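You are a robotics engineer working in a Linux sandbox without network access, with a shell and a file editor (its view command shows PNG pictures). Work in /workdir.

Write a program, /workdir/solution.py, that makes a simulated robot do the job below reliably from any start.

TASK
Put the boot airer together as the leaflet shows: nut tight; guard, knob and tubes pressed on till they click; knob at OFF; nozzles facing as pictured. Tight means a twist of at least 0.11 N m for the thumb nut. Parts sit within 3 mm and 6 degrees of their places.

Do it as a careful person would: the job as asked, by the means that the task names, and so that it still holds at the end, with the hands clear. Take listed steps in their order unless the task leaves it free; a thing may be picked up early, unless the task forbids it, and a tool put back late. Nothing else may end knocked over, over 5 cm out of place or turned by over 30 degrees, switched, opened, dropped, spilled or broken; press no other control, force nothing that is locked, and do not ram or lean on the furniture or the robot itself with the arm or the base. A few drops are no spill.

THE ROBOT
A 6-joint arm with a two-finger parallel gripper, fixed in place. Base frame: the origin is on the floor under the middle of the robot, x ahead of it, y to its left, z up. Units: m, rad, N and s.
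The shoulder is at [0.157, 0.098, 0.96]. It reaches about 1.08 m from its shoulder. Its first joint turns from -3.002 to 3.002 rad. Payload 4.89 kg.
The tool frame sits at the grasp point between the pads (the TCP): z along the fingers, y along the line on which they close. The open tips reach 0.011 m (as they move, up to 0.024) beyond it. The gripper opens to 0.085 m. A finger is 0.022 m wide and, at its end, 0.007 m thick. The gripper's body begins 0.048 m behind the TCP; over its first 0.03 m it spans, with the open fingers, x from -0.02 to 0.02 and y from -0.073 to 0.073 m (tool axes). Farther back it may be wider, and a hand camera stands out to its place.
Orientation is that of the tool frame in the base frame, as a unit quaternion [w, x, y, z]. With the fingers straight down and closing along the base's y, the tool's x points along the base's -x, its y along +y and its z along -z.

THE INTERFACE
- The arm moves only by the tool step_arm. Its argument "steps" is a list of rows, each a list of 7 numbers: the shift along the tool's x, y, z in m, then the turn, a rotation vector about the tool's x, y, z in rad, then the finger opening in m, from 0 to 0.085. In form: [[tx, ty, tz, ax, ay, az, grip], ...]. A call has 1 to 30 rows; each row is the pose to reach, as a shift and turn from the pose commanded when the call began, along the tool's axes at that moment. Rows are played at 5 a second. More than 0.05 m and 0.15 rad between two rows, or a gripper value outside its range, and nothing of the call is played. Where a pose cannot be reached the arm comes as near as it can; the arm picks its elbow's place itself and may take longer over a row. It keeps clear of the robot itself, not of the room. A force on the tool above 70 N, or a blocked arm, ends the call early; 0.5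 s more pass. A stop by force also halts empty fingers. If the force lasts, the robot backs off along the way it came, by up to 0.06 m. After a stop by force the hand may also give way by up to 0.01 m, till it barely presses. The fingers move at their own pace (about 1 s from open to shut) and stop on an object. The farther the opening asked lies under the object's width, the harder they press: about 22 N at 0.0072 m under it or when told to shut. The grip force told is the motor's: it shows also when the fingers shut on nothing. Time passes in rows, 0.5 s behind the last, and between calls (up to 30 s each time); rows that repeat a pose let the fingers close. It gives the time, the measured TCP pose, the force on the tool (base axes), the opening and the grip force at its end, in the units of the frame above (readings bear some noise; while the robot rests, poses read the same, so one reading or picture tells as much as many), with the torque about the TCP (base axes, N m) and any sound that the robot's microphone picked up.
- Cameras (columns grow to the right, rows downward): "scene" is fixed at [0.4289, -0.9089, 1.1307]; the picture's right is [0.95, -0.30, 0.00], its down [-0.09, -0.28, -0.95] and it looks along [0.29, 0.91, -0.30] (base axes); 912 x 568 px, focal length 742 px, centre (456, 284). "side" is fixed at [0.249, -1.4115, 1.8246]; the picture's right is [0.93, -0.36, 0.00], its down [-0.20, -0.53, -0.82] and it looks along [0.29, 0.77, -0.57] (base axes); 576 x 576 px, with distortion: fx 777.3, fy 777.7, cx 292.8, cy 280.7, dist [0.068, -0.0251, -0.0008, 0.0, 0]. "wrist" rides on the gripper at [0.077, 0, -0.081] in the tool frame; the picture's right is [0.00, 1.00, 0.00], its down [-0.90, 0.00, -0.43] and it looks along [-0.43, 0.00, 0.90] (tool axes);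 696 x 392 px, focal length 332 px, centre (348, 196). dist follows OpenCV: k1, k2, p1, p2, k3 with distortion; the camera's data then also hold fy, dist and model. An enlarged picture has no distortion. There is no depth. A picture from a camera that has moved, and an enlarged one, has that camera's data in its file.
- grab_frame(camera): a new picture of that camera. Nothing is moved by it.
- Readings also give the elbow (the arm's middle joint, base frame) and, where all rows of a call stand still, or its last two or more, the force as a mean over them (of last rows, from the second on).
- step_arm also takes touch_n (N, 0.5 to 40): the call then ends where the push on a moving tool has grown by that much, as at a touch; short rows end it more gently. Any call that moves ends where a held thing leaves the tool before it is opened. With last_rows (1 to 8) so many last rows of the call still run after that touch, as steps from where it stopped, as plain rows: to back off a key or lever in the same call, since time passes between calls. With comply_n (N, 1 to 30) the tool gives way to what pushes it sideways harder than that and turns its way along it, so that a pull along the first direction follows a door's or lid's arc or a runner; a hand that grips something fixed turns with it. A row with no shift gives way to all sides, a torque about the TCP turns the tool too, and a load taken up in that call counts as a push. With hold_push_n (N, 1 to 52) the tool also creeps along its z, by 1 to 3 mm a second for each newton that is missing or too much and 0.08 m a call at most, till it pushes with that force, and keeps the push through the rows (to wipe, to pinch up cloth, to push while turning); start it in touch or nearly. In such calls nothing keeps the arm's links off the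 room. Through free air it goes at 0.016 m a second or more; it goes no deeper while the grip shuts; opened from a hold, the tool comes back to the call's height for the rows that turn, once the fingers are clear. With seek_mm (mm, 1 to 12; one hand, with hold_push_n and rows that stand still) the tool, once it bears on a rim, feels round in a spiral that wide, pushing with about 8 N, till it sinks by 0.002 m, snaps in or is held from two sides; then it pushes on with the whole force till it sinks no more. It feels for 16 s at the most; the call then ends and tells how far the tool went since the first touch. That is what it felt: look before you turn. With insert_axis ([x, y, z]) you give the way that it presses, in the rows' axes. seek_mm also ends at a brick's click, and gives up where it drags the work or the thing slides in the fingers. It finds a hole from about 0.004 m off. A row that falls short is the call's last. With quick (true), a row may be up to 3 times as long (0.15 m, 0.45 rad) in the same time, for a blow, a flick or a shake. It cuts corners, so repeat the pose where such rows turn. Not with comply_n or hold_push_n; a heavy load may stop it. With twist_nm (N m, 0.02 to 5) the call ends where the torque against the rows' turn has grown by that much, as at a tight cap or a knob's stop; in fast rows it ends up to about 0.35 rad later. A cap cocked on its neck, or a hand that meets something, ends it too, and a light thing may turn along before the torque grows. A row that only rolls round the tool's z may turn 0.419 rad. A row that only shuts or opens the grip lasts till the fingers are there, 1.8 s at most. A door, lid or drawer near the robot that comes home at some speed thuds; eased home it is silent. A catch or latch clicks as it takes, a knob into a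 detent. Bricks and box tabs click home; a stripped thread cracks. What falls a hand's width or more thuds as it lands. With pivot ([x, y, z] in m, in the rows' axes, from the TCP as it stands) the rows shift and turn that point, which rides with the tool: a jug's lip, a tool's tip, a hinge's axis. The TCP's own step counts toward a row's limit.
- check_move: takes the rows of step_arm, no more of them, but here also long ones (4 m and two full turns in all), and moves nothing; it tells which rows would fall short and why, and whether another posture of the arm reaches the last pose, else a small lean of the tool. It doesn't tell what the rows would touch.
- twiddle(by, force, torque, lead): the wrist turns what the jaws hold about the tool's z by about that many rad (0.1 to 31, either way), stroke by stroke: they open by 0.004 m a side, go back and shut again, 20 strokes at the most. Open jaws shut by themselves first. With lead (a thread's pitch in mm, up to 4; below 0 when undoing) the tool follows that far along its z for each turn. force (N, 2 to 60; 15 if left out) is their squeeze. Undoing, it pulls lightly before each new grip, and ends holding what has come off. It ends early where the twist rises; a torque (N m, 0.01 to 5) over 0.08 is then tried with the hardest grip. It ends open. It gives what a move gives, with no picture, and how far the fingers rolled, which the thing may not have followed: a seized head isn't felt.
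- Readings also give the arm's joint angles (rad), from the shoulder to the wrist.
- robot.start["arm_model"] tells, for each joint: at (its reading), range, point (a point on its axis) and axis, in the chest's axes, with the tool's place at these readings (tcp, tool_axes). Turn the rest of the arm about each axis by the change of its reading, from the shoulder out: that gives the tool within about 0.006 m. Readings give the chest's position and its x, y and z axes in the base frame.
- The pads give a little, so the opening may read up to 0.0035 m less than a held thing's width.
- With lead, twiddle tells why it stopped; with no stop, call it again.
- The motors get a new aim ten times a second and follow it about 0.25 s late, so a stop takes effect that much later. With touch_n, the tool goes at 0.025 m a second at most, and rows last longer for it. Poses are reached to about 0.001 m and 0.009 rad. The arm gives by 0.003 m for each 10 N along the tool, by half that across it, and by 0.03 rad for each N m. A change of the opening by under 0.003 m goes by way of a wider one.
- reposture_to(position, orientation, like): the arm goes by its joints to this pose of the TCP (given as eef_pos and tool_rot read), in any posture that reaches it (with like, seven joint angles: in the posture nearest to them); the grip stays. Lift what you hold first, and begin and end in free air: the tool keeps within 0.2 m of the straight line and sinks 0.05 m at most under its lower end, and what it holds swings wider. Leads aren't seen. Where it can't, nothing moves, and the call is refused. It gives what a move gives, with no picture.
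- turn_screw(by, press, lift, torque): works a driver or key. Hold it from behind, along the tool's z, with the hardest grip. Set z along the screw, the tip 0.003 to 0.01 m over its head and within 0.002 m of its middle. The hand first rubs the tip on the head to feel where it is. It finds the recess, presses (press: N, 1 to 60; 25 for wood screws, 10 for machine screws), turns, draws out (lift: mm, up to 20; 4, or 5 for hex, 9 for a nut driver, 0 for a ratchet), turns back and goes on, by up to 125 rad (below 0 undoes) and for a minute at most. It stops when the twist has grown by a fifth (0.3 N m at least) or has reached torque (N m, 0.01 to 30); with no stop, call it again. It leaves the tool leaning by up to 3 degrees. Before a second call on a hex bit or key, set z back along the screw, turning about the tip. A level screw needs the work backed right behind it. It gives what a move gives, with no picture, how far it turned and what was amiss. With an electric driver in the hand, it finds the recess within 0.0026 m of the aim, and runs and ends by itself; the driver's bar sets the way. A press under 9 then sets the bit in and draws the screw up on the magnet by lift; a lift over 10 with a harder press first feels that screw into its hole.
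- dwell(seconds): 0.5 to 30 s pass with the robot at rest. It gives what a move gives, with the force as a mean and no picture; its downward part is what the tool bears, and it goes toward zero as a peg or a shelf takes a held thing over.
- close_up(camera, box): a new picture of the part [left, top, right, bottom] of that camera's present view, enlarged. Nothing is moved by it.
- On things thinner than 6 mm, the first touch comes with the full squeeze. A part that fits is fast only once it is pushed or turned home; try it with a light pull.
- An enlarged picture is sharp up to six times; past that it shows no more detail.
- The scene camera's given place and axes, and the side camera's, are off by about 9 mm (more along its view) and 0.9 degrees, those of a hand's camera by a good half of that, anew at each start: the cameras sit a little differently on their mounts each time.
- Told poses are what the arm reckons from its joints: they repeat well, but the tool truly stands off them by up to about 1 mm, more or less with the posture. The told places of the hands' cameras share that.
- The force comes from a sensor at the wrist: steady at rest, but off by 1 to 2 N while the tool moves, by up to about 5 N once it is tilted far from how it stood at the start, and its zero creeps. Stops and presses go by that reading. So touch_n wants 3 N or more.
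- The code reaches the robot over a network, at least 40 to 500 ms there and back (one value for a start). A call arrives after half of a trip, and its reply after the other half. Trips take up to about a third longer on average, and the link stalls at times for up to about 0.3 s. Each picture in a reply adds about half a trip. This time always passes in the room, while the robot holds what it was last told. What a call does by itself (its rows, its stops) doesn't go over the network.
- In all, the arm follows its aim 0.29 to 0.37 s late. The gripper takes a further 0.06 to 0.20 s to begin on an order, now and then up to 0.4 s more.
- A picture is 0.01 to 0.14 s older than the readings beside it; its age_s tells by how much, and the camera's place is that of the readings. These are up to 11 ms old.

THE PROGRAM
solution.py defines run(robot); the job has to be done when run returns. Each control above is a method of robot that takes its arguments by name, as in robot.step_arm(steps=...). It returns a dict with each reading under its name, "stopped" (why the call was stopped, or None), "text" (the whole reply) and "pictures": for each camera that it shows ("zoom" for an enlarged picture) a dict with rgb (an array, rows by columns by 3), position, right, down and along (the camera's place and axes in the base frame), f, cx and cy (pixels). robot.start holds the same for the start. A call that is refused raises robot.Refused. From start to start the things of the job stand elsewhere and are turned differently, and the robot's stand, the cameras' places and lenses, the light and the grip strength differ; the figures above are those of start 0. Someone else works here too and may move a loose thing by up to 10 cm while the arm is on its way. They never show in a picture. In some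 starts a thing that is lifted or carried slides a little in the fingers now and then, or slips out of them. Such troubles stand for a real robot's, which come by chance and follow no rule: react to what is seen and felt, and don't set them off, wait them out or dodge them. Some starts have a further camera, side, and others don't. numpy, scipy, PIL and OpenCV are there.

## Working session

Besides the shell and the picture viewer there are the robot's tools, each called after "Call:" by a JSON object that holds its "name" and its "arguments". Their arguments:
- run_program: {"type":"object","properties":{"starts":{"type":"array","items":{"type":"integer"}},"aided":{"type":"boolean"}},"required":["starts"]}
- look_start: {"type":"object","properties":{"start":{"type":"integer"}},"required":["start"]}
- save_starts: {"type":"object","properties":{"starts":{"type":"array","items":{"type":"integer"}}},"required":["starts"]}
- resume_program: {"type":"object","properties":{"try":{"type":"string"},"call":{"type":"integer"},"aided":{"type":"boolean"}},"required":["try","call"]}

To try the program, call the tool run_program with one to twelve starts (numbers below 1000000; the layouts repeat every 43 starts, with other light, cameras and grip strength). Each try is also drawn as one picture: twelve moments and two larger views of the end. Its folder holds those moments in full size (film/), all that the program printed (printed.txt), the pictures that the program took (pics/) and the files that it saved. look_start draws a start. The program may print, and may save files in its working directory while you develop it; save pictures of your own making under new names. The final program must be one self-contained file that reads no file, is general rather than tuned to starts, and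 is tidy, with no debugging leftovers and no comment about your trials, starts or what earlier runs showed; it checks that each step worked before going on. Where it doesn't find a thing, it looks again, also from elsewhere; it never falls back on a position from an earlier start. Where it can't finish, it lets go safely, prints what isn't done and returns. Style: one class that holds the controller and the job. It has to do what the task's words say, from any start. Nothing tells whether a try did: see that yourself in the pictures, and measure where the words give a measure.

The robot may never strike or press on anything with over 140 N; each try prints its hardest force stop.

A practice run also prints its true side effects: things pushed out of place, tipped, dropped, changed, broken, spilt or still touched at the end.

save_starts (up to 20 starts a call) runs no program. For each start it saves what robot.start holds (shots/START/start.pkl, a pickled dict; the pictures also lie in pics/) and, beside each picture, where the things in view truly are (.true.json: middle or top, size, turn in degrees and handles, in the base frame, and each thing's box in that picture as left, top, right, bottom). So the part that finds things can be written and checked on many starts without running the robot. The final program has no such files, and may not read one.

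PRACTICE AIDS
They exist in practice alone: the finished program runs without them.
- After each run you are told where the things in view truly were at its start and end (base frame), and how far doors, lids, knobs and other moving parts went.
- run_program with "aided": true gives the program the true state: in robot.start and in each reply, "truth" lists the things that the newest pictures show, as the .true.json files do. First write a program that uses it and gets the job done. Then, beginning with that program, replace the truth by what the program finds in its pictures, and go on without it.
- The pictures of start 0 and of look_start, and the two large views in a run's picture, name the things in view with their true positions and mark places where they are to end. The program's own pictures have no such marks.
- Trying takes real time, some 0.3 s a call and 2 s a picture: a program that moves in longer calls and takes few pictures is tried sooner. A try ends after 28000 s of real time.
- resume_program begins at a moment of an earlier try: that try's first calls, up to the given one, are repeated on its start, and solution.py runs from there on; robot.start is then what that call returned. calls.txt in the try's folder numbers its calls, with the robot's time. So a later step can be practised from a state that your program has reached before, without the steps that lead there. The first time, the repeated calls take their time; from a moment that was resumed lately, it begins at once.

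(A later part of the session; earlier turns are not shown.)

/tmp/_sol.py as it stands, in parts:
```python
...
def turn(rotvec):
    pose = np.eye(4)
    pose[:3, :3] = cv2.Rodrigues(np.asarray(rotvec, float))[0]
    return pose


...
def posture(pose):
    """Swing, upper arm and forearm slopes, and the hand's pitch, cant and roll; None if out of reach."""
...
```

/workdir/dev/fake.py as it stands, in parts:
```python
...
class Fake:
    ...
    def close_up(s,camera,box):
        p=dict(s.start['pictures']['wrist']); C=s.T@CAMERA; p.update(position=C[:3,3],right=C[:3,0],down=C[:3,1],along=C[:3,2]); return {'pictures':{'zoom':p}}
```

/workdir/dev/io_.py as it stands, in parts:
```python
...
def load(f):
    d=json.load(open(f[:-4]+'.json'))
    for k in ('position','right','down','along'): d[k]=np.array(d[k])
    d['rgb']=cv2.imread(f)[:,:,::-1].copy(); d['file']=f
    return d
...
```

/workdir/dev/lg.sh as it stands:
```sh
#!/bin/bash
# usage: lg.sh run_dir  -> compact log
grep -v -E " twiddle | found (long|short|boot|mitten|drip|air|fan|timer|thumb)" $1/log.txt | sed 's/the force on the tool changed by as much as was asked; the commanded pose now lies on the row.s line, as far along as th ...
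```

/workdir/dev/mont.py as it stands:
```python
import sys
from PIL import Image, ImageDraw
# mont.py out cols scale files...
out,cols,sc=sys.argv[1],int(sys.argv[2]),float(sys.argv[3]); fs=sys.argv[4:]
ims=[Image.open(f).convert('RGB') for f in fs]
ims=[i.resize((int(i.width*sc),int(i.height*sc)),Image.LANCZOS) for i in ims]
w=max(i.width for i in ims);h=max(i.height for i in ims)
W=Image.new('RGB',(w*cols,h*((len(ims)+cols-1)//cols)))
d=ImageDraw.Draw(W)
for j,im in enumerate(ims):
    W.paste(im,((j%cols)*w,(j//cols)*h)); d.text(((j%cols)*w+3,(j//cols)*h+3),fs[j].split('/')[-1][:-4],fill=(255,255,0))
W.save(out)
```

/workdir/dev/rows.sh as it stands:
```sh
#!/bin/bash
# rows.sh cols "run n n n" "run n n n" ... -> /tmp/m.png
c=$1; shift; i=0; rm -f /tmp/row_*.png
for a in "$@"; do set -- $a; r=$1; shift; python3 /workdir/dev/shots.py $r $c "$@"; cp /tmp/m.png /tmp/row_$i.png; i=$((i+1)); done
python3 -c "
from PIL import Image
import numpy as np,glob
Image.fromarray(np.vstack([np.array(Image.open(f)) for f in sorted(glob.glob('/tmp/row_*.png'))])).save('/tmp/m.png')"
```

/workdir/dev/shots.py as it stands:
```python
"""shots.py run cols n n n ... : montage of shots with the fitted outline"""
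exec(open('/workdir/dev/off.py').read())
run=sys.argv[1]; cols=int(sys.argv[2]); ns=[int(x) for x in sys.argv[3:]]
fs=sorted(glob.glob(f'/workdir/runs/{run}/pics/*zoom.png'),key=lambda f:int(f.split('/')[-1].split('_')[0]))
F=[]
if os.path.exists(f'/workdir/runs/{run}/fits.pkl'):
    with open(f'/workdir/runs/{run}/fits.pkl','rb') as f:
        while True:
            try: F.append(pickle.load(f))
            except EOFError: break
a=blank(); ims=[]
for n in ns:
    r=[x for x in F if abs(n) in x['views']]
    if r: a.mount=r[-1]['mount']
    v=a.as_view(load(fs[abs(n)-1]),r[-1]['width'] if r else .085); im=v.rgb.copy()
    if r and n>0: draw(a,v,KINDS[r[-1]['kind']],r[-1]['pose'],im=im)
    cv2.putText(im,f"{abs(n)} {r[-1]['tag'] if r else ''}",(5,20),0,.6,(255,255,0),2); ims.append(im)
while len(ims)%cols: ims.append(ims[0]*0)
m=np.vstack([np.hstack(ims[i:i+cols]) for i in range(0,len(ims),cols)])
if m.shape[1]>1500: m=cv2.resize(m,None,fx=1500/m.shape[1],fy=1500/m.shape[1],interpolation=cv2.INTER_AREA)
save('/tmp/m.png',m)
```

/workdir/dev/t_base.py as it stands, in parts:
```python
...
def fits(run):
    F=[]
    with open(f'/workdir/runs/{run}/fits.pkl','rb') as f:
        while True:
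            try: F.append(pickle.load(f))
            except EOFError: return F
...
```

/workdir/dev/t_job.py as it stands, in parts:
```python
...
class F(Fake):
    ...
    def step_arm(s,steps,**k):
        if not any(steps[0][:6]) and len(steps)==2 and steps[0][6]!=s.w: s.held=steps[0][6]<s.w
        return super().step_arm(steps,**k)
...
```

View /tmp/m.png

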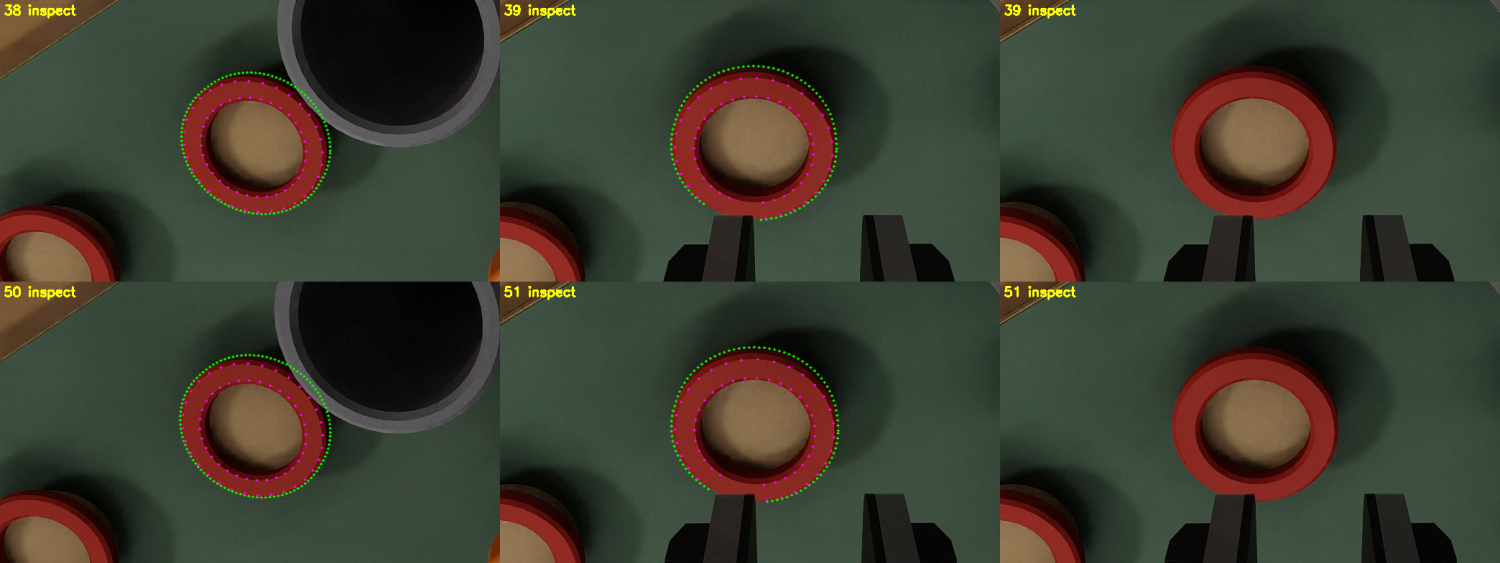

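```bash
cd /workdir; awk '$0 ~ /40[0-9]\.|41[0-4]\./' runs/022_start22/calls.txt | cut -c1-200 | head -14; head -3 runs/022_start22/calls.txt | cut -c1-200; bash dev/lg.sh runs/022_start24 | cut -c1-150 | tail -48 | head -36
```

```text
128 400.8 s step_arm
129 401.0 s close_up
130 402.8 s step_arm
131 403.0 s close_up
132 404.6 s step_arm
133 406.9 s step_arm
134 409.3 s step_arm
135 411.4 s step_arm
136 412.7 s step_arm
1 1.6 s step_arm
2 1.8 s close_up
3 5.7 s step_arm
715 #88 plan drip collar 0.0 (0, 0.0, 0, 72) ((50, 62), 0)
718 #89   inspect 0.99 [-0.2 -0.3 -0.5 | -0.5 -0.5 -0.0] [101.9 -385.3 -0.5 | -0.5 -0.5 -0.0]
718 #89 plan drip collar 0.0 (0, 0.0, 0, 72) ((50, 62), 0)
720 #90   inspect 0.97 [-0.1 0.2 0.3 | 0.1 -0.1 0.0] [101.7 -385.0 0.3 | 0.1 -0.1 -0.0]
727 #90   grip [-0.2 -0.5 -0.7 | 0.2 0.4 0.5] 0.0585 37.0 [-1.0, -1.1, 0.7]
734 #91   hold 0.8 [0.1 -0.0 0.4 | 0.1 -0.1 0.0] 0.0585
742 #91   lower 5 False [49.7 61.5 123.9 | 0.2 0.2 -0.1] 0.0585
746 #92   seated 0.85 [2.1 -0.3 0.3 | 0.4 -7.8 0.0]
748 #93   seated 0.81 [-0.1 -0.4 -0.1 | 0.1 -0.5 -0.0]
748 #93 plan mitten nozzle 1.7 (0, 0.0, 0, 32) ((-20, -128), 270)
754 #94   inspect 1.0 [-0.4 0.1 0.5 | -0.1 0.0 -0.1] [-87.1 -235.5 0.5 | -0.1 -0.0 89.8]
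754 #94 plan mitten nozzle 1.7 (0, 0.0, 0, 32) ((-20, -128), 270)
756 #95   inspect 0.99 [0.1 -0.1 -0.5 | 0.2 0.1 0.1] [-87.1 -235.3 -0.5 | 0.0 0.2 89.9]
762 #95   grip [-0.6 0.2 0.0 | 0.2 -0.2 -0.2] 0.018 28.3 [0.2, -0.8, 0.7]
772 #96   hold 0.99 [1.0 0.4 -0.1 | 0.4 0.5 -0.6] 0.018
778 #96     stopped in row 10: touch None [0.0, -1.3, 1.5]
778 #96   lower 5 True [-19.9 -127.7 122.3 | -0.2 0.0 -90.4] 0.018
781 #97   seated 0.92 [1.3 -0.2 -0.1 | -0.1 -1.2 -1.1]
781 #97 plan mitten nozzle 1.5 (0, 180.0, 0, 32) ((-20, 128), 90)
786 #98   inspect 0.99 [0.3 -0.3 -0.0 | 0.1 -0.1 -0.6] [-0.0 356.3 -0.0 | 0.2 0.0 133.2]
786 #98 plan mitten nozzle 1.5 (0, 180.0, 0, 32) ((-20, 128), 90)
788 #99   inspect 1.0 [0.1 0.2 -0.7 | 0.0 -0.3 0.1] [-0.2 356.2 -0.7 | 0.4 -0.1 133.3]
794 #99   grip [0.1 0.3 0.1 | 0.2 0.2 0.3] 0.018 26.1 [0.3, -0.8, 0.0]
799 #100   hold 0.93 [0.2 -0.2 0.6 | -0.5 0.0 0.0] 0.018
805 #100     stopped in row 10: touch None [0.2, -0.7, 1.6]
805 #100   lower 5 True [-20.1 128.2 122.3 | 0.1 -0.1 89.7] 0.018
808 #101   seated 0.92 [-0.6 0.1 -0.1 | 0.0 0.9 -0.2]
808 #101 plan boot nozzle 3.6 (1, 180.0, 10, 44) ((50, -62), 0)
813 #102   inspect 1.0 [-0.7 -0.2 -0.8 | -0.2 1.6 0.2] [-151.5 -130.3 -0.8 | -2.1 0.2 151.9]
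813 #102 plan boot nozzle 3.6 (1, 180.0, 10, 44) ((50, -62), 0)
815 #103   inspect 1.0 [-0.3 0.2 -1.1 | 0.2 1.1 -0.3] [-152.0 -130.3 -1.1 | -1.5 0.6 151.5]
822 #103   grip [-0.4 -0.4 -0.5 | -0.0 0.0 -0.2] 0.03 36.9 [0.4, -0.3, 3.2]
832 #104   hold 1.0 [-1.0 0.4 4.6 | 0.3 0.9 -0.2] 0.03
834 #105   hold 1.0 [0.0 -0.2 -0.1 | -0.0 -0.1 0.1] 0.03
834 #105 SETBACK the boot nozzle would not go on
835 #105 SETBACK there is no clear way for the arm
```

```bash
cd /workdir; export OMP_NUM_THREADS=1; cat > /tmp/t.py <<'E'
__name__='x'
exec(open('/workdir/dev/t_base.py').read())
S=pickle.load(open('/workdir/shots/0/start.pkl','rb')); print([j['range'] for j in S['arm_model']['joints']] if 'joints' in S['arm_model'] else S['arm_model'])
for r in fits('022_start24')[-2:]:
    T=r['tool']; print(posture(T),posture(T@turn(Z*.05)),posture(T@turn(-Z*.05)))
E
python3 /tmp/t.py; cp solution.py /tmp/sol_keep.py; cat > solution.py <<'E'
import numpy as np
def run(robot):
    def show(t,r): print(t,r['eef_pos'],r['gripper_width'],r['grip_force'],r['contact_force'],r['stopped'] and r['stopped'][:50])
    show('start',robot.start)
    def pics():
        robot.close_up(camera='wrist',box=[248,230,448,350])
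        p=robot.grab_frame(camera='scene')['pictures']['scene'] if not hasattr(pics,'p') else pics.p
        pics.p=p
        d=np.array(robot.start['eef_pos'])-[0,0,.02]-p['position']; u=p['cx']+p['f']*(d@p['right'])/(d@p['along']); v=p['cy']+p['f']*(d@p['down'])/(d@p['along'])
        robot.close_up(camera='scene',box=[int(u-50),int(v-32),int(u+50),int(v+32)])
    pics()
    r=robot.step_arm(steps=[[0,0,.001*i,0,0,0,.0195] for i in range(1,10)],touch_n=3); show('touch',r)
    dz=robot.start['eef_pos'][2]-r['eef_pos'][2]
    r=robot.step_arm(steps=[[0,0,-dz,0,0,0,.0195]]*2); show('back',r)
    for w in (.015,.011,.0075,.004):
        r=robot.step_arm(steps=[[0,0,0,0,0,0,w]]*2); show(w,r); pics()
E
```

```text
{'at': [-0.78051, -0.0733, 0.0, 1.79926, 1.72596, 1.57219, -0.78138], 'range': [[-2.96706, 2.96706], [-1.65806, 1.95477], [0.0, 0.0], [0.03491, 2.86234], [-1.15192, 4.76475], [-2.96706, 2.96706], [-3.05433, 3.05433]], 'point': [[0.06, 0.0, 0.0], [0.1571, 0.0981, 0.0], [0.1571, 0.0981, 0.0], [0.0428, 0.0269, 0.4239], [0.318, -0.2456, 0.3633], [0.4074, -0.1554, 0.3633], [0.4783, -0.2259, 0.2633]], 'axis': [[0.0, 0.0, 1.0], [0.7036, 0.7106, 0.0], [0.0, 0.0, 0.0], [0.7036, 0.7106, 0.0], [-0.7036, -0.7106, 0.0], [-0.7106, 0.7036, -0.0001], [-0.001, -0.0011, -1.0]], 'slides': [False, False, False, False, False, False, False], 'tcp': [0.4782, -0.226, 0.1213], 'tool_axes': [[-1.0, -0.0008, 0.001], [-0.0008, 1.0, -0.0011], [-0.001, -0.0011, -1.0]]}
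None None [-0.2254  0.5525  1.8006 -0.1698  0.0365 -2.8731]
None None [-0.2216  0.5564  1.7823 -0.1614  0.0281 -2.874 ]
```

Call:
{"name": "resume_program", "arguments": {"try": "022_start22", "call": 133}}

```text
start 22: the program ran to its end; ended at 420 s after 17 calls; force stops 0; side effects: bd seal0 is still touched; picture: runs/023_start22/film.png
truly, at the start (base frame, m): heater base middle [0.675, 0.023, 0.793], turned -89.0 degrees; fan wheel middle [0.529, 0.129, 0.759], turned 68.0 degrees; air filter middle [0.423, -0.143, 0.758], turned 70.0 degrees; seal ring middle [0.456, 0.328, 0.761], turned -89.0 degrees; boot nozzle middle [0.509, 0.409, 0.779], turned 17.0 degrees; drip collar middle [0.609, 0.468, 0.758], turned -45.0 degrees; seal ring middle [0.469, -0.292, 0.761], turned -89.0 degrees; boot nozzle middle [0.925, -0.28, 0.769], turned -133.0 degrees; drip collar middle [0.446, -0.43, 0.758], turned 119.0 degrees; seal ring middle [0.458, 0.253, 0.761], turned -89.0 degrees; mitten nozzle middle [0.466, 0.51, 0.779], turned -178.0 degrees; seal ring middle [0.468, -0.217, 0.761], turned -89.0 degrees; mitten nozzle middle [0.545, -0.455, 0.779], turned -127.0 degrees; thumb nut middle [0.665, 0.221, 0.755], turned -81.0 degrees; fan guard middle [0.434, 0.052, 0.775], turned 177.0 degrees; timer knob middle [0.5, -0.15, 0.759], turned -143.0 degrees
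truly, at the end (base frame, m): heater base middle [0.675, 0.023, 0.793], turned -89.0 degrees; fan wheel middle [0.633, 0.062, 0.819], turned 92.0 degrees; air filter middle [0.634, 0.062, 0.855], turned 70.0 degrees; seal ring middle [0.456, 0.328, 0.761], turned -90.0 degrees; boot nozzle middle [0.509, 0.409, 0.779], turned 17.0 degrees; drip collar middle [0.609, 0.468, 0.758], turned -45.0 degrees; seal ring middle [0.469, -0.292, 0.761], turned -89.0 degrees; boot nozzle middle [0.925, -0.28, 0.769], turned -133.0 degrees; drip collar middle [0.446, -0.43, 0.758], turned 119.0 degrees; seal ring middle [0.458, 0.253, 0.761], turned -89.0 degrees; mitten nozzle middle [0.466, 0.51, 0.779], turned -178.0 degrees; seal ring middle [0.468, -0.217, 0.761], turned -89.0 degrees; mitten nozzle middle [0.545, -0.455, 0.779], turned -127.0 degrees; fan guard middle [0.634, 0.062, 0.829], turned 177.0 degrees; timer knob middle [0.63, -0.03, 0.813], turned -89.0 degrees; long tube middle [0.438, 0.405, 0.812], turned 134.0 degrees
start [0.462, 0.3394, 0.7866] 0.0196 0.1 [0.0, -1.1, 0.8] None
touch [0.4622, 0.3395, 0.7824] 0.0196 0.1 [-0.3, -0.4, 0.7] stopped in row 6: the force on the tool changed by
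back [0.4623, 0.3395, 0.7865] 0.0196 0.1 [-0.6, -0.8, -0.5] None
0.015 [0.4623, 0.3395, 0.7865] 0.0156 0.1 [-0.4, -1.2, -0.4] None
0.011 [0.4623, 0.3395, 0.7865] 0.0116 0.0 [-0.1, -1.0, -0.4] None
0.0075 [0.4624, 0.3397, 0.7879] 0.0072 0.2 [-0.2, -0.3, 3.7] None
0.004 [0.4613, 0.3393, 0.7881] 0.0 0.1 [-0.6, -1.2, 3.7] None
```

```bash
cd /workdir; ls runs/023_start22/pics/*zoom.png | tail -10 > /tmp/l; python3 dev/mont.py /tmp/m.png 4 0.55 $(cat /tmp/l); for s in 22 20 21 23 24 25; do python3 - <<E
import pickle,numpy as np
F=[]
with open('runs/022_start$s/fits.pkl','rb') as f:
    while True:
        try: F.append(pickle.load(f))
        except EOFError: break
r=[x for x in F if x['kind']=='seal ring'][1]; print($s,(r['bias']*1000).round(1),(r['base'][:3,3]*1000).round(1),(r['base'][:2,2]*1000).round(1),(r['mount'][:3,3]*1000).round(1))
E
done
```

```text
22 [ 1.1 -1.  -2.1  0.8  0.1 -0.4] [674.7  21.7 749.8] [-0.4 -0.3] [ -1.6   0.3 -14.7]
20 [ 0.8 -1.  -0.1 -0.7  0.7 -0.7] [725.   83.8 749.6] [-0.3  1.6] [  1.8  -5.7 -11.5]
21 [-0.6  0.7 -0.  -1.   1.3  0.9] [724.8 -14.4 749.8] [-0.6  0.7] [-3.2  0.5  5.6]
23 [ 0.5 -0.6  0.2  1.4 -0.5 -1.1] [775.6 135.2 749.9] [-1.3 -0.3] [-1.8  1.3  3.2]
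24 [ 0.7 -0.8 -0.2  0.4  1.   0.2] [775.6  34.7 749.5] [-0.5 -0.3] [ 1.3  4.2 -7. ]
25 [ 0.6  0.9  0.1  2.2  1.3 -0. ] [775.8 140.9 749.6] [ 0.4 -1.4] [0.6 1.7 1.6]
```

View /tmp/m.png

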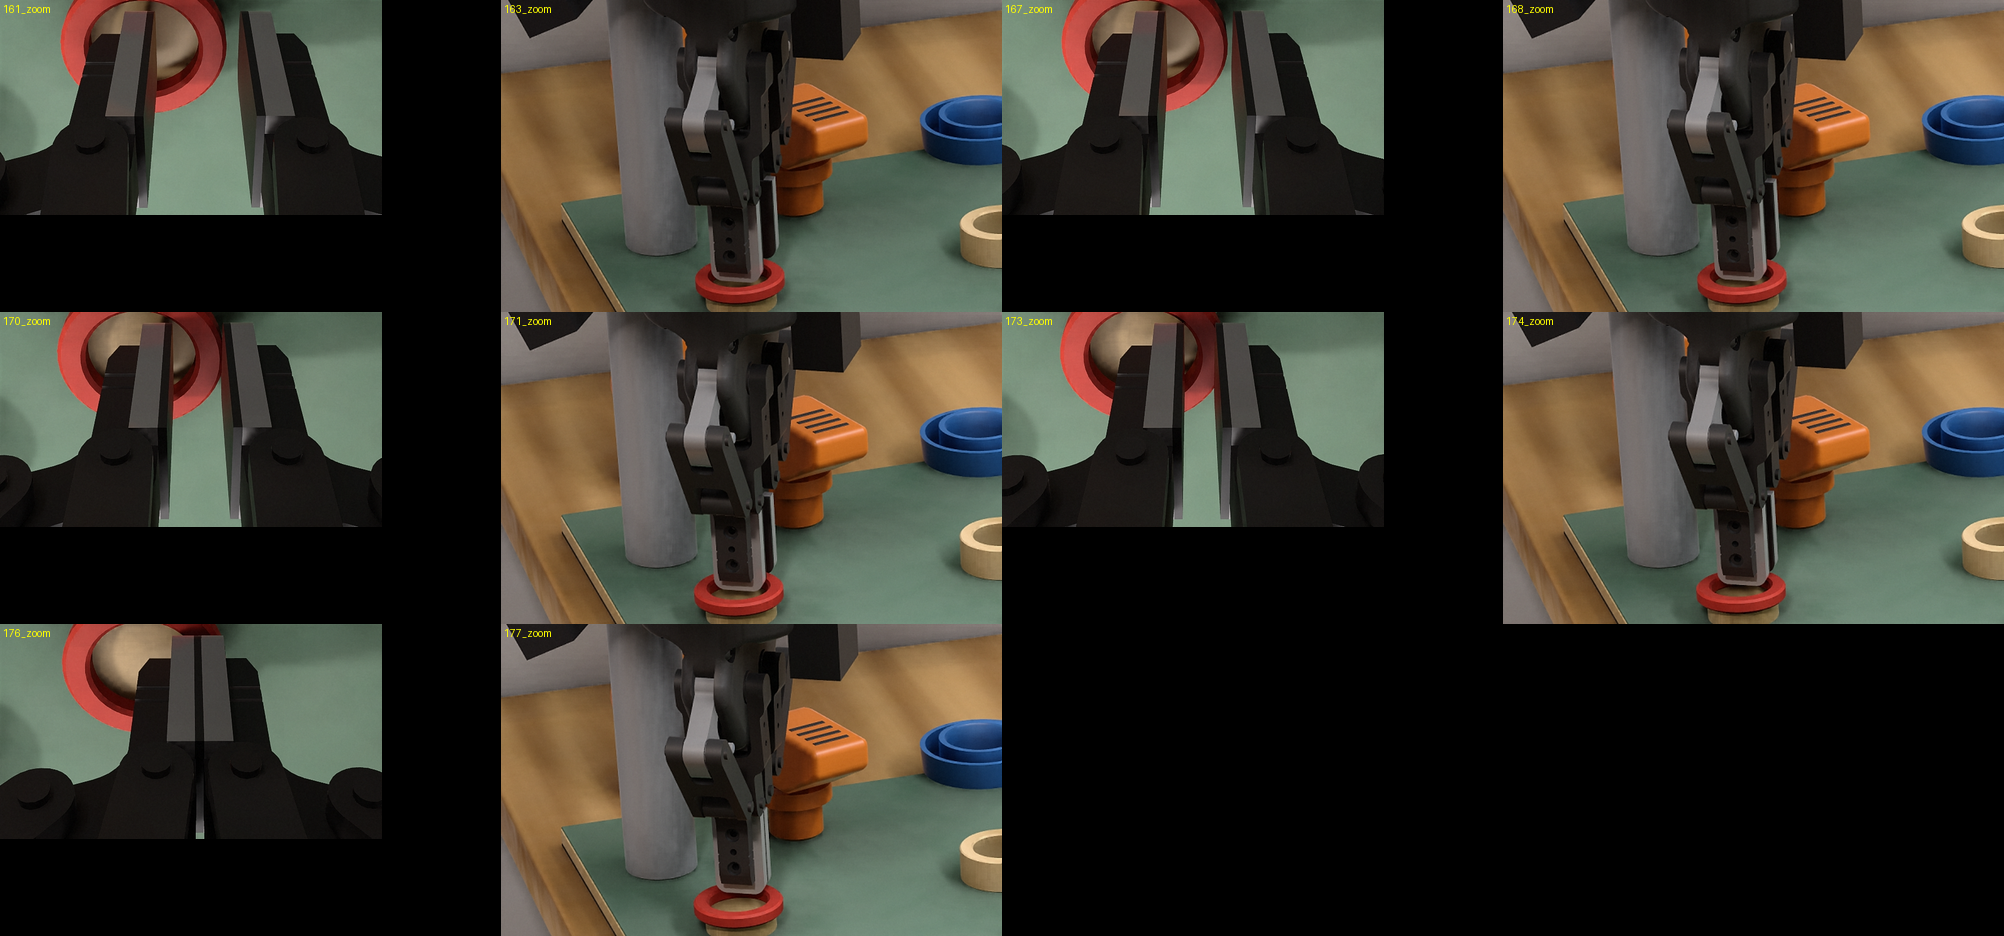

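```bash
cd /workdir; export OMP_NUM_THREADS=1; cp /tmp/sol_keep.py solution.py; cat > /tmp/t.py <<'E'
__name__='x'
exec(open('/workdir/dev/t_base.py').read())
for s in range(20):
    S=pickle.load(open(f'/workdir/shots/{s}/start.pkl','rb')); q=S['tool_rot']; R=Rotation.from_quat([*q[1:],q[0]]).as_matrix(); p=S['pictures']['wrist']
    print(s,((np.array(p['position'])-S['eef_pos'])@R*1000).round(1),((np.array(S['arm_model']['tcp'])+S['chest position']-S['eef_pos'])*1000).round(1),round(p['f']),end=' | ' if s%2==0 else '\n')
for d in sorted(glob.glob('/workdir/runs/02[012]_*')):
    run=d.split('/')[-1]; B=np.array([r['bias'][:3] for r in fits(run)])*1000
    print(run[-2:],np.median(B,0).round(1),B.std(0).round(1),end=' | ')
print()
print(np.array([r['bias'][:3] for r in fits('022_start22')])[::3].T.round(4)*1000)
E
python3 /tmp/t.py; ls runs/022_start22 runs/022_start22/pics | head -20; cat runs/022_start22/pics/$(ls runs/022_start22/pics | grep json | head -1)
```

```text
0 [ 75.9  -0.6 -80.4] [-0.1 -0.2 -0.3] 332 | 1 [ 77.5   0.2 -80.9] [ 0.3 -0.2 -0.1] 332
2 [ 76.6  -0.4 -80.7] [-0.2 -0.2 -0. ] 332 | 3 [ 77.9   0.2 -80.9] [-0.1 -0.1  0.2] 332
4 [ 76.6   0.5 -81.1] [0.  0.1 0.1] 332 | 5 [ 77.2   1.  -80.6] [ 0.   0.  -0.3] 332
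6 [ 77.   -1.1 -80.6] [-0.1 -0.4  0. ] 332 | 7 [ 78.   -0.5 -80.4] [-0.3 -0.4  0.1] 332
8 [ 78.   -0.4 -80.7] [-0.1 -0.2  0. ] 332 | 9 [ 77.1   1.1 -80.6] [0.1 0.1 0. ] 332
10 [ 77.1   0.6 -81.1] [ 0.2 -0.  -0.1] 332 | 11 [ 77.9   0.4 -80.6] [ 0.1 -0.3 -0.2] 332
12 [ 76.   -0.5 -80.8] [-0.1  0.1  0. ] 332 | 13 [ 77.   -1.1 -80.4] [ 0.1 -0.2  0. ] 332
14 [ 77.4  -0.7 -81. ] [ 0.  -0.2 -0.1] 332 | 15 [ 77.5  -0.2 -80.8] [0.1 0.  0.2] 332
16 [ 76.5  -0.9 -80.6] [ 0.1  0.1 -0.1] 332 | 17 [ 77.2   1.  -80.7] [0.3 0.  0.1] 332
18 [ 77.8   0.2 -81. ] [-0.1 -0.4  0.2] 332 | 19 [ 76.1   0.6 -80.8] [-0.1  0.1 -0.1] 332
t1 [-0.9 -0.   0.1] [0.1 0.1 0.1] | 45 [-0.7 -0.6 -0. ] [0.1 0.1 0.1] | 46 [ 0.2  1.2 -0.2] [0.  0.1 0. ] | 47 [ 1.1  0.8 -0.2] [0.1 0.1 0.1] | t5 [-0.4  0.6 -0.1] [0.  0.1 0.1] | 54 [ 0.8 -0.3 -0.1] [0.1 0.1 0.1] | 55 [-1.  -0.3 -0.1] [0.  0.1 0.1] | 57 [-0.9  0.6 -0.1] [0.1 0.1 0. ] | 58 [-0.6 -0.1  0.2] [0.  0.  0.1] | 59 [ 0.7  1.  -0.1] [0.  0.  0.1] | 60 [-0.9  0.  -0.1] [0.  0.1 0.1] | t8 [-1.  -0.3 -0.1] [0.1 0.  0.1] | 43 [-0.7  0.5  0. ] [0.1 0.1 0.1] | 44 [-0.  -0.6  0.1] [0.1 0.1 0. ] | 48 [ 0.6  1.1 -0.3] [0.  0.1 0. ] | 49 [-0.5  0.6 -0.1] [0. 0. 0.] | 50 [ 1.8 -0.8 -2.1] [0.1 0.1 0.1] | 51 [-0.3  1.1 -0.1] [0.1 0.1 0.1] | 52 [-0.2  1.1 -0.2] [0.  0.1 0.1] | 53 [-0.6 -0.6  0. ] [0.1 0.1 0.1] | 56 [ 0.5 -1.1  0. ] [0.1 0.  0.1] | 61 [-0.7  0.2  0.1] [0.1 0.1 0.1] | 62 [ 0.7 -0.1  0. ] [0.1 0.  0. ] | 90 [0.9 0.3 0. ] [0.  0.1 0.1] | 20 [ 0.8 -1.  -0.1] [0.  0.1 0.1] | 21 [-0.6  0.7 -0. ] [0.1 0.  0. ] | 22 [ 1. -1. -2.] [0.2 0.2 0.1] | 23 [ 0.5 -0.6  0.2] [0.1 0.1 0.1] | 24 [ 0.8 -0.8 -0.2] [0.1 0.  0. ] | 25 [0.5 0.9 0.1] [0.1 0.1 0. ] | 26 [0.7 0.7 0.1] [0.1 0.  0.1] | 27 [ 0.8 -0.4  0.2] [0.  0.1 0. ] | 28 [ 1.  -0.4 -0.1] [0.1 0.  0. ] | 29 [-0.3  0.8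 -0. ] [0.1 0.1 0.1] | 49 [-0.5  0.5 -0.1] [0.1 0.1 0. ] | 51 [-0.3  1.1 -0.1] [0.1 0.1 0.1] | 
[[ 1.   1.1  0.9  1.   1.   0.9  1.   1.1  1.1  1.   1.   1.   0.9  0.6  1.1  0.8  0.4  0.8]
 [-0.9 -0.9 -1.1 -1.  -1.  -0.8 -0.8 -1.  -1.  -1.1 -1.2 -0.6 -1.2 -1.3 -1.  -1.2 -1.2 -1. ]
 [-1.9 -1.9 -2.  -2.  -2.  -2.  -2.  -2.  -2.1 -2.  -2.  -2.  -2.1 -2.1 -2.1 -2.1 -2.1 -2. ]]
runs/022_start22:
calls.txt
film
film.png
fits.pkl
log.txt
pics
printed.txt
solution.py

runs/022_start22/pics:
000_scene.json
000_scene.png
000_side.json
000_side.png
000_wrist.json
000_wrist.png
002_zoom.json
002_zoom.png
005_zoom.json
{"position": [0.1353, -1.1878, 1.4667], "right": [0.9224, -0.3863, 0.0], "down": [-0.1807, -0.4315, -0.8838], "along": [0.3414, 0.8152, -0.4679], "f": 780.3, "cx": 456.0, "cy": 284.0, "age_s": 0.028}
```

```bash
cd /workdir; for d in runs/0{13,20,21,22}_*; do python3 - <<E
import json,glob
from PIL import Image
j=json.load(open('$d/pics/000_wrist.json')); print('$d'[5:].replace('_start',':'),j['f'],j['along'],Image.open('$d/pics/000_wrist.png').size,[k for k in j if k not in('position','right','down','along','f','cx','cy','age_s')])
E
done | awk '{k=$2" "$6$7" "$8; a[k]=a[k]" "$1} END{for(k in a) print k,":",a[k]}'; cat runs/022_start22/pics/000_wrist.json; echo; cat runs/021_start50/pics/000_wrist.json; echo; cat runs/022_start21/pics/000_wrist.json; echo; cat runs/022_start22/pics/002_zoom.json; echo; cat runs/022_start21/pics/002_zoom.json
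```

```text
332.4 (696,392) [] :  013:0 013:1 013:10 013:13 013:14 013:18 013:2 013:5 013:6 013:7 013:8 013:9 020:1 020:45 020:46 020:47 020:5 020:54 020:55 020:57 020:58 020:59 020:60 020:8 021:43 021:44 021:48 021:49 021:50 021:51 021:52 021:53 021:56 021:61 021:62 021:90 022:20 022:21 022:22 022:23 022:24 022:25 022:26 022:27 022:28 022:29 022:49 022:51
{"position": [0.4562, 0.1752, 1.1139], "right": [0.0006, 1.0, 0.0002], "down": [0.9027, -0.0006, 0.4303], "along": [0.4303, -0.0001, -0.9027], "f": 332.4, "cx": 348.0, "cy": 196.0, "age_s": 0.013}
{"position": [0.4981, -0.0392, 1.1518], "right": [0.0006, 1.0, 0.0016], "down": [0.9027, -0.0013, 0.4303], "along": [0.4303, 0.0012, -0.9027], "f": 332.4, "cx": 348.0, "cy": 196.0, "age_s": 0.042}
{"position": [0.4198, -0.3402, 1.1151], "right": [-0.001, 1.0, -0.0018], "down": [0.9023, 0.0017, 0.4311], "along": [0.4311, -0.0011, -0.9023], "f": 332.4, "cx": 348.0, "cy": 196.0, "age_s": 0.032}
{"position": [0.4092, 0.0992, 1.1815], "right": [-0.0005, 1.0, 0.0005], "down": [0.7951, 0.0001, 0.6064], "along": [0.6064, 0.0007, -0.7951], "f": 332.4, "cx": 348.0, "cy": 196.0, "age_s": 0.027}
{"position": [0.4065, 0.1004, 1.1834], "right": [-0.0015, 1.0, 0.0017], "down": [0.7943, 0.0002, 0.6076], "along": [0.6076, 0.0022, -0.7943], "f": 332.4, "cx": 348.0, "cy": 196.0, "age_s": 0.032}
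```

Call:
{"name": "save_starts", "arguments": {"starts": [22,50,65,86,87,88,89,91,92,93,94,95,96,97,98,99,100,101,102,103]}}

```text
shots/22: start.pkl, pics/000_scene.true.json, pics/000_wrist.true.json, pics/000_side.true.json
shots/50: start.pkl, pics/000_scene.true.json, pics/000_wrist.true.json, pics/000_side.true.json
shots/65: start.pkl, pics/000_scene.true.json, pics/000_wrist.true.json, pics/000_side.true.json
shots/86: start.pkl, pics/000_scene.true.json, pics/000_wrist.true.json, pics/000_side.true.json
shots/87: start.pkl, pics/000_scene.true.json, pics/000_wrist.true.json, pics/000_side.true.json
shots/88: start.pkl, pics/000_scene.true.json, pics/000_wrist.true.json, pics/000_side.true.json
shots/89: start.pkl, pics/000_scene.true.json, pics/000_wrist.true.json, pics/000_side.true.json
shots/91: start.pkl, pics/000_scene.true.json, pics/000_wrist.true.json, pics/000_side.true.json
shots/92: start.pkl, pics/000_scene.true.json, pics/000_wrist.true.json, pics/000_side.true.json
shots/93: start.pkl, pics/000_scene.true.json, pics/000_wrist.true.json, pics/000_side.true.json
shots/94: start.pkl, pics/000_scene.true.json, pics/000_wrist.true.json, pics/000_side.true.json
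shots/95: start.pkl, pics/000_scene.true.json, pics/000_wrist.true.json, pics/000_side.true.json
shots/96: start.pkl, pics/000_scene.true.json, pics/000_wrist.true.json, pics/000_side.true.json
shots/97: start.pkl, pics/000_scene.true.json, pics/000_wrist.true.json, pics/000_side.true.json
shots/98: start.pkl, pics/000_scene.true.json, pics/000_wrist.true.json, pics/000_side.true.json
shots/99: start.pkl, pics/000_scene.true.json, pics/000_wrist.true.json, pics/000_side.true.json
shots/100: start.pkl, pics/000_scene.true.json, pics/000_wrist.true.json, pics/000_side.true.json
shots/101: start.pkl, pics/000_scene.true.json, pics/000_wrist.true.json, pics/000_side.true.json
shots/102: start.pkl, pics/000_scene.true.json, pics/000_wrist.true.json, pics/000_side.true.json
shots/103: start.pkl, pics/000_scene.true.json, pics/000_wrist.true.json, pics/000_side.true.json
```

```bash
cd /workdir; export OMP_NUM_THREADS=1; cat > /tmp/t.py <<'E'
__name__='x'
exec(open('/workdir/dev/t_base.py').read())
for s in [22, 50, 65, 86, 87, 88, 89, 91, 92, 93, 94, 95, 96, 97, 98, 99, 100, 101, 102, 103]:
    S=pickle.load(open(f'/workdir/shots/{s}/start.pkl','rb')); q=S['tool_rot']; R=Rotation.from_quat([*q[1:],q[0]]).as_matrix(); p=S['pictures']['wrist']
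    print(s,((np.array(p['position'])-S['eef_pos'])@R*1000).round(1),(np.array(p['along'])@R).round(3),round(p['f']),p['rgb'].shape)
for run in ('021_start50','022_start22','022_start20'): print(run,fits(run)[0]['mount'][:3,3]*1000)
print(sorted(round(float(fits(d.split('/')[-1])[0]['mount'][2,3]*1000),1) for d in glob.glob('/workdir/runs/02[012]_*')))
E
python3 /tmp/t.py
```

```text
22 [ 75.8  -1.  -78.9] [-0.43  -0.     0.903] 332 (392, 696, 3)
50 [ 75.3  -1.  -78.6] [-0.43   0.001  0.903] 332 (392, 696, 3)
65 [ 76.6   0.8 -80.7] [-0.429  0.002  0.903] 332 (392, 696, 3)
86 [ 76.2   0.3 -80.8] [-0.43  -0.001  0.903] 332 (392, 696, 3)
87 [ 76.8   1.1 -80.5] [-0.432 -0.     0.902] 332 (392, 696, 3)
88 [ 77.4  -0.9 -81. ] [-0.43  -0.001  0.903] 332 (392, 696, 3)
89 [ 75.9  -0.4 -81. ] [-0.431  0.001  0.902] 332 (392, 696, 3)
91 [ 75.6   0.7 -80.7] [-0.431 -0.001  0.902] 332 (392, 696, 3)
92 [ 77.7   0.  -81.3] [-0.429 -0.     0.903] 332 (392, 696, 3)
93 [ 76.8   0.9 -80.9] [-0.432 -0.     0.902] 332 (392, 696, 3)
94 [ 77.6   0.4 -80.6] [-0.43  -0.     0.903] 332 (392, 696, 3)
95 [ 77.8  -0.3 -81.1] [-0.43  -0.001  0.903] 332 (392, 696, 3)
96 [ 76.3  -0.7 -80.6] [-0.431  0.003  0.902] 332 (392, 696, 3)
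97 [ 76.5   0.9 -80.9] [-0.43   0.001  0.903] 332 (392, 696, 3)
98 [ 77.6   1.2 -80.7] [-0.429 -0.001  0.903] 332 (392, 696, 3)
99 [ 76.2   0.7 -80.4] [-0.429  0.     0.903] 332 (392, 696, 3)
100 [ 76.4   0.8 -80.7] [-0.43   0.     0.903] 332 (392, 696, 3)
101 [ 76.3   1.2 -80.6] [-0.431 -0.002  0.902] 332 (392, 696, 3)
102 [ 75.9   0.9 -80.6] [-0.431 -0.     0.903] 332 (392, 696, 3)
103 [ 76.   -1.  -80.5] [-0.428  0.     0.904] 332 (392, 696, 3)
021_start50 [ -1.8674   3.4632 -15.2406]
022_start22 [ -1.6102   0.3268 -14.7318]
022_start20 [  1.7802  -5.6594 -11.4852]
[-15.2, -14.7, -12.7, -12.6, -11.5, -8.1, -7.0, -4.9, -4.3, -1.6, -1.1, -0.8, -0.4, -0.2, 0.3, 0.4, 1.0, 1.6, 1.7, 1.9, 1.9, 2.6, 3.2, 3.2, 3.4, 3.5, 4.1, 4.1, 4.2, 4.3, 4.4, 4.4, 5.6, 6.7, 10.0, 12.8]
```

```bash
cd /workdir; grep -B2 "no way was" runs/022_start22/log.txt | cut -c1-150 | head -8; echo; bash dev/lg.sh runs/022_start27 | grep -v "stopped in" | cut -c1-130 | sed -n 5,62p; echo;  bash dev/lg.sh runs/022_start29 | grep -v "stopped in" | grep -B46 "SETBACK" | cut -c1-130 | head -24
```

```text
887 #121 plan seal ring 1.6 (0, 330.0, 0, 20) ((-20, -128), 30)
922 #122   inspect 0.98 [0.3 -0.2 -0.3 | -1.3 -8.2 0.2] [-215.8 -234.8 7.7 | -1.3 -8.2 0.2]
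922 #122 SETBACK no way was found to take the seal ring
--
960 #132 plan seal ring 0.7 (0, 270.0, 0, 20) ((-20, -128), 90)
996 #133   inspect 0.99 [0.4 -0.5 -0.1 | -1.4 -8.3 0.2] [-215.7 -234.8 7.9 | -1.4 -8.3 0.2]
996 #133 SETBACK no way was found to take the seal ring
--

46 #16 base [625.6 35.0 749.9 | -0.0 -0.0 0.0] mount [3.3 -2.0 -1.1 | -0.4 0.5 0.4] True
46 #16 plan fan wheel 0.0 (0, 0.0, 0, 61) ((-40, 40), 0)
68 #17   inspect 0.97 [0.0 -0.3 -2.2 | 0.5 0.6 0.7] [-145.9 52.6 -2.2 | 0.5 0.6 0.7]
68 #17 plan fan wheel 0.0 (0, 0.0, 0, 61) ((-40, 40), 0)
70 #18   inspect 0.98 [-0.6 0.6 -0.5 | 0.2 0.4 -0.1] [-146.5 53.1 -0.5 | 0.2 0.4 0.6]
76 #18   grip [0.0 -0.4 0.3 | 0.0 -0.1 0.3] 0.0476 30.0 [-0.3, 0.5, 0.1]
80 #19   hold 0.26 [10.0 1.9 -5.5 | 3.3 0.0 -1.4] 0.0476
84 #19   lower 5 True [-40.3 41.0 87.0 | -0.0 -0.1 -0.2] 0.0476
84 #20   hold 0.27 [9.3 1.9 -5.4 | 4.9 0.2 -2.0] 0.0476
89 #20   lower 5 True [-39.7 39.4 87.3 | -0.0 0.2 -0.2] 0.0476
90 #21   hold 0.28 [9.1 2.0 -5.2 | 5.0 -0.0 -2.1] 0.0476
94 #21   lower 5 True [-39.8 40.5 87.1 | 0.0 0.2 -0.2] 0.0476
95 #22   hold 0.28 [9.2 2.0 -5.2 | 4.9 -0.0 -2.3] 0.0476
100 #22   lower 5 True [-40.4 38.6 87.0 | 0.0 0.2 0.2] 0.0476
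101 #23   hold 0.24 [-0.5 1.0 2.9 | 0.7 -3.7 0.7] 0.0476
104 #23   lower 5 True [-39.2 39.6 93.0 | 0.0 0.1 -0.2] 0.0476
105 #24   hold 0.25 [0.7 0.8 1.6 | 0.4 -3.9 0.7] 0.0476
109 #24   lower 5 True [-41.0 40.9 87.2 | 0.4 -0.2 -0.2] 0.0476
110 #25   hold 0.28 [9.6 2.1 -5.3 | 5.3 0.1 -2.3] 0.0476
115 #25   lower 5 True [-39.8 38.4 87.1 | -0.2 -0.1 0.2] 0.0476
116 #26   hold 0.29 [9.2 2.1 -4.9 | 5.6 -0.1 -2.4] 0.0476
119 #26   lower 5 True [-39.9 40.5 92.5 | -0.2 0.0 0.3] 0.0476
120 #27   hold 0.27 [9.2 1.9 -5.2 | 5.1 0.2 -2.3] 0.0476
124 #27   lower 5 True [-41.9 39.6 87.2 | 0.0 0.4 0.3] 0.0476
125 #28   hold 0.26 [2.5 1.3 3.2 | 3.8 -5.8 2.1] 0.0476
130 #28   lower 5 True [-38.5 38.8 87.1 | -0.2 0.3 0.1] 0.0476
131 #29   hold 0.27 [2.4 1.8 3.1 | 6.7 -3.3 -1.7] 0.0476
135 #29   lower 5 True [-40.6 41.8 87.4 | -0.1 -0.2 0.1] 0.0476
136 #30   hold 0.26 [6.3 1.7 -1.7 | 5.5 0.2 -3.5] 0.0476
140 #30   lower 5 True [-40.0 38.4 87.3 | -0.1 -0.2 0.1] 0.0476
141 #31   hold 0.25 [0.4 1.2 0.4 | 2.0 -1.4 3.8] 0.0476
146 #31   lower 5 True [-39.0 41.1 87.5 | -0.2 0.2 0.1] 0.0476
147 #32   hold 0.27 [-4.0 1.4 1.1 | 0.3 10.7 4.7] 0.0476
151 #32   lower 5 True [-42.0 40.2 87.5 | 0.2 -0.2 0.1] 0.0476
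152 #33   hold 0.27 [3.3 1.9 1.7 | 7.4 -2.5 -2.0] 0.0476
156 #33   lower 5 True [-38.1 37.5 87.6 | -0.3 -0.1 0.1] 0.0476
157 #34   hold 0.26 [1.3 1.6 3.7 | 5.4 -0.6 -3.5] 0.0476
162 #34   lower 5 True [-39.5 42.0 87.5 | 0.4 0.1 -0.4] 0.0476
163 #35   hold 0.28 [-3.0 1.2 0.5 | -1.3 9.4 4.2] 0.0476
167 #35   lower 5 True [-42.2 38.5 87.6 | 0.1 -0.3 -0.2] 0.0476
168 #36   hold 0.27 [-3.2 1.3 1.0 | -1.0 9.1 4.3] 0.0476
172 #36   lower 5 True [-38.0 38.7 87.3 | -0.4 0.6 -0.2] 0.0476
173 #36 SETBACK the fan wheel would not go on
177 #37   hold 0.26 [-4.4 0.7 6.6 | 2.7 -1.7 3.1] 0.0476
211 #47 base 0.53 [2.1 0.3 0.0 | 0.0 0.0 -0.5]
211 #47 found seal ring 0.86 [-211.9 -309.9 8.3 | 1.6 1.6 -0.0]
211 #47 found seal ring 0.86 [-211.8 -235.1 8.3 | 0.8 0.1 -0.0]
211 #47 found seal ring 0.85 [-211.9 234.7 8.3 | -0.7 2.0 -0.0]
211 #47 found seal ring 0.89 [-211.9 309.7 8.0 | -0.1 0.3 -0.0]
211 #47 plan fan wheel 0.5 (0, 0.0, 0, 61) ((-40, 40), 0)
230 #48   inspect 0.74 [0.4 -0.6 4.8 | -0.8 -0.9 -3.5] [-126.9 61.8 4.8 | -0.8 -0.9 0.6]
230 #48 plan fan wheel 0.1 (0, 0.0, 0, 61) ((-40, 40), 0)
233 #49   inspect 0.72 [-0.4 0.4 1.1 | 0.5 0.1 0.0] [-127.4 62.3 5.9 | -0.3 -0.8 0.6]
233 #49 plan fan wheel 0.1 (0, 0.0, 0, 61) ((-40, 40), 0)
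236 #50   inspect 0.71 [0.1 0.0 -2.1 | -0.2 -0.9 0.0] [-127.4 62.3 5.9 | -0.2 -0.9 0.7]
244 #50   grip [-0.4 0.2 0.3 | -0.1 -0.3 0.1] 0.0476 30.1 [-0.3, 1.0, 0.6]
247 #51   hold 0.21 [-2.7 0.6 11.1 | 0.1 1.5 -1.4] 0.0476
250 #51   lower 5 True [-39.4 38.7 93.8 | -0.3 0.2 0.0] 0.0476

673 #89   seated 0.86 [-1.3 0.6 -0.0 | 0.0 0.1 0.0]
673 #89 plan drip collar 0.0 (0, 0.0, 0, 72) ((50, 62), 0)
678 #90   inspect 0.95 [-0.9 0.0 0.5 | -0.1 -0.4 0.0] [-235.7 397.4 0.5 | -0.1 -0.4 0.0]
678 #90 plan drip collar 0.0 (0, 0.0, 0, 72) ((50, 62), 0)
680 #91   inspect 0.97 [0.2 -0.2 -0.1 | -0.3 -0.5 -0.0] [-235.6 397.2 -0.1 | -0.3 -0.5 0.0]
686 #91   grip [-0.0 -0.2 0.3 | -0.4 -0.1 0.2] 0.0587 28.4 [0.5, 0.9, 0.5]
693 #92   hold 0.76 [0.3 0.2 -0.6 | 0.3 0.2 0.0] 0.0587
697 #92   lower 5 True [49.9 61.8 183.2 | 0.1 -0.0 0.3] 0.0587
698 #93   hold 0.75 [0.2 -0.0 0.1 | 0.1 0.5 0.0] 0.0587
702 #93   lower 5 True [50.5 62.0 182.9 | 0.1 -0.1 0.3] 0.0587
703 #94   hold 0.78 [-0.6 -0.0 0.1 | 0.0 4.5 0.0] 0.0587
708 #94   lower 5 True [49.8 62.7 183.1 | -0.2 0.2 -0.2] 0.0587
709 #95   hold 0.81 [0.0 0.1 -0.3 | 0.1 1.1 -0.0] 0.0587
713 #95   lower 5 True [49.3 61.6 183.2 | 0.0 -0.1 0.2] 0.0587
714 #96   hold 0.81 [-0.1 -0.1 0.2 | -0.0 0.4 0.0] 0.0587
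718 #96   lower 5 True [51.8 62.3 184.2 | -0.1 -0.1 0.2] 0.0587
720 #97   hold 0.81 [-1.1 0.0 0.1 | 0.4 7.9 0.0] 0.0587
721 #98   hold 0.83 [-0.3 0.2 -0.1 | -0.1 -0.0 0.0] 0.0587
725 #98   lower 5 True [48.7 62.9 183.7 | 0.2 -0.4 -0.3] 0.0587
726 #99   hold 0.83 [0.1 -0.1 -0.1 | -0.0 0.0 0.0] 0.0587
730 #99   lower 5 True [50.0 60.7 184.8 | 0.1 -0.1 -0.2] 0.0587
732 #100   hold 0.81 [-0.3 -0.1 0.1 | -0.0 0.3 0.0] 0.0587
736 #100   lower 5 True [50.4 63.3 184.1 | 0.2 -0.1 0.4] 0.0587
737 #101   hold 0.77 [-0.1 0.5 0.0 | 0.2 1.7 -0.0] 0.0587
```

```bash
cd /workdir; export OMP_NUM_THREADS=1; bash dev/lg.sh runs/022_start27 | grep -v "stopped in\|found seal" | cut -c1-130 | sed -n 55,95p | grep -v "lower 5 True\| hold 0.[12]"; bash dev/rows.sh 4 "022_start27 18 19 -19 -23" "022_start27 -49 50 -51 -56" "022_start29 -91 92 -93 97" "022_start28 -30 -31 -32 -33"
```

```text
266 #54   lower 12 True [-40.3 39.3 77.0 | 0.2 0.3 0.0] 0.0476
269 #55   seated 0.07 [-0.0 -0.2 -3.4 | 0.3 0.6 -0.1]
271 #56   seated 0.07 [4.7 -0.6 -11.8 | -1.1 0.5 -0.1]
274 #57   seated 0.09 [3.6 0.6 -11.4 | 0.2 -0.2 0.0]
274 #57 SETBACK the fan wheel is not on its seat
303 #67 base 0.49 [5.7 -0.3 0.0 | 0.0 0.0 -1.3]
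303 #67 plan fan wheel 0.4 (0, 315.0, 0, 61) ((-40, 40), 45)
322 #68   inspect 0.96 [-0.0 -0.4 -2.1 | 0.7 -0.0 0.4] [-121.7 38.9 -2.1 | 0.7 0.2 34.5]
322 #68 plan fan wheel 0.4 (0, 315.0, 0, 61) ((-40, 40), 45)
324 #69   inspect 0.96 [-0.1 0.9 -0.9 | 0.4 0.2 -0.1] [-122.3 39.5 -0.9 | 0.4 0.4 34.5]
329 #69   grip [0.3 -0.1 -0.2 | -0.3 -0.2 0.1] 0.0476 29.9 [-0.1, 1.2, -0.3]
334 #70   hold 0.8 [-0.6 -0.3 2.1 | -1.0 0.3 -0.1] 0.0476
342 #71   seated 0.94 [-0.1 0.1 -1.2 | -0.6 -0.5 -0.2]
342 #71 plan thumb nut 0.0 (0, 0.0, 0, 38) ((-40, 40), 0)
346 #72   inspect 0.86 [-0.4 0.3 -0.2 | 0.7 0.6 0.0] [-203.1 -163.9 -0.2 | 0.7 0.6 0.0]
346 #72 plan thumb nut 0.0 (0, 0.0, 0, 38) ((-40, 40), 0)
347 #73   inspect 0.88 [-0.1 -0.0 -0.2 | 0.1 0.9 -0.0] [-203.2 -163.9 -0.2 | 0.1 0.9 0.0]
352 #73   grip [-0.5 -0.1 -0.5 | -0.0 -0.1 -0.4] 0.0231 27.4 [-0.6, 0.9, 0.0]
358 #74   hold 0.84 [0.3 0.1 1.0 | 0.4 1.4 0.0] 0.0231
441 #74   twiddled [-39.9 40.6 107.5 | 176.4 31.1 0.2] None 18.5
502 #74   twiddled [-40.1 40.2 103.6 | 176.5 31.6 0.7] None 15.708
526 #74     the twist at the wrist rose to the torque asked for None [-0.1, 1.2, -0.3]
526 #74   twiddled [-40.8 40.2 103.7 | -14.3 179.3 -0.7] the twist at the wrist rose to the torque asked for 0.925
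527 #75   seated 0.88 [0.5 0.1 0.1 | 0.1 -0.9 -0.0]
527 #75 plan fan guard 0.0 (0, 0.0, 0, 74) ((-40, 40), 0)
530 #76   inspect 0.92 [-0.1 -0.2 -1.3 | -0.3 -0.2 0.0] [-227.7 41.8 -1.3 | -0.3 -0.2 0.0]
530 #76 plan fan guard 0.0 (0, 0.0, 0, 74) ((-40, 40), 0)
532 #77   inspect 0.96 [0.2 -0.0 -1.2 | -0.1 -0.3 -0.0] [-227.6 41.9 -1.2 | -0.1 -0.3 -0.0]
537 #77   grip [-0.4 0.3 0.2 | -0.0 0.1 -0.4] 0.0598 30.0 [0.0, 0.7, 0.4]
542 #78   hold 0.7 [1.3 -0.2 0.9 | -0.2 -1.2 0.0] 0.0598
552 #79   seated 0.73 [0.3 0.3 -1.3 | 0.0 -0.4 -0.0]
552 #79 plan timer knob 2.3 (0, 101.25, 0, 48) ((-46, -52), 0)
```

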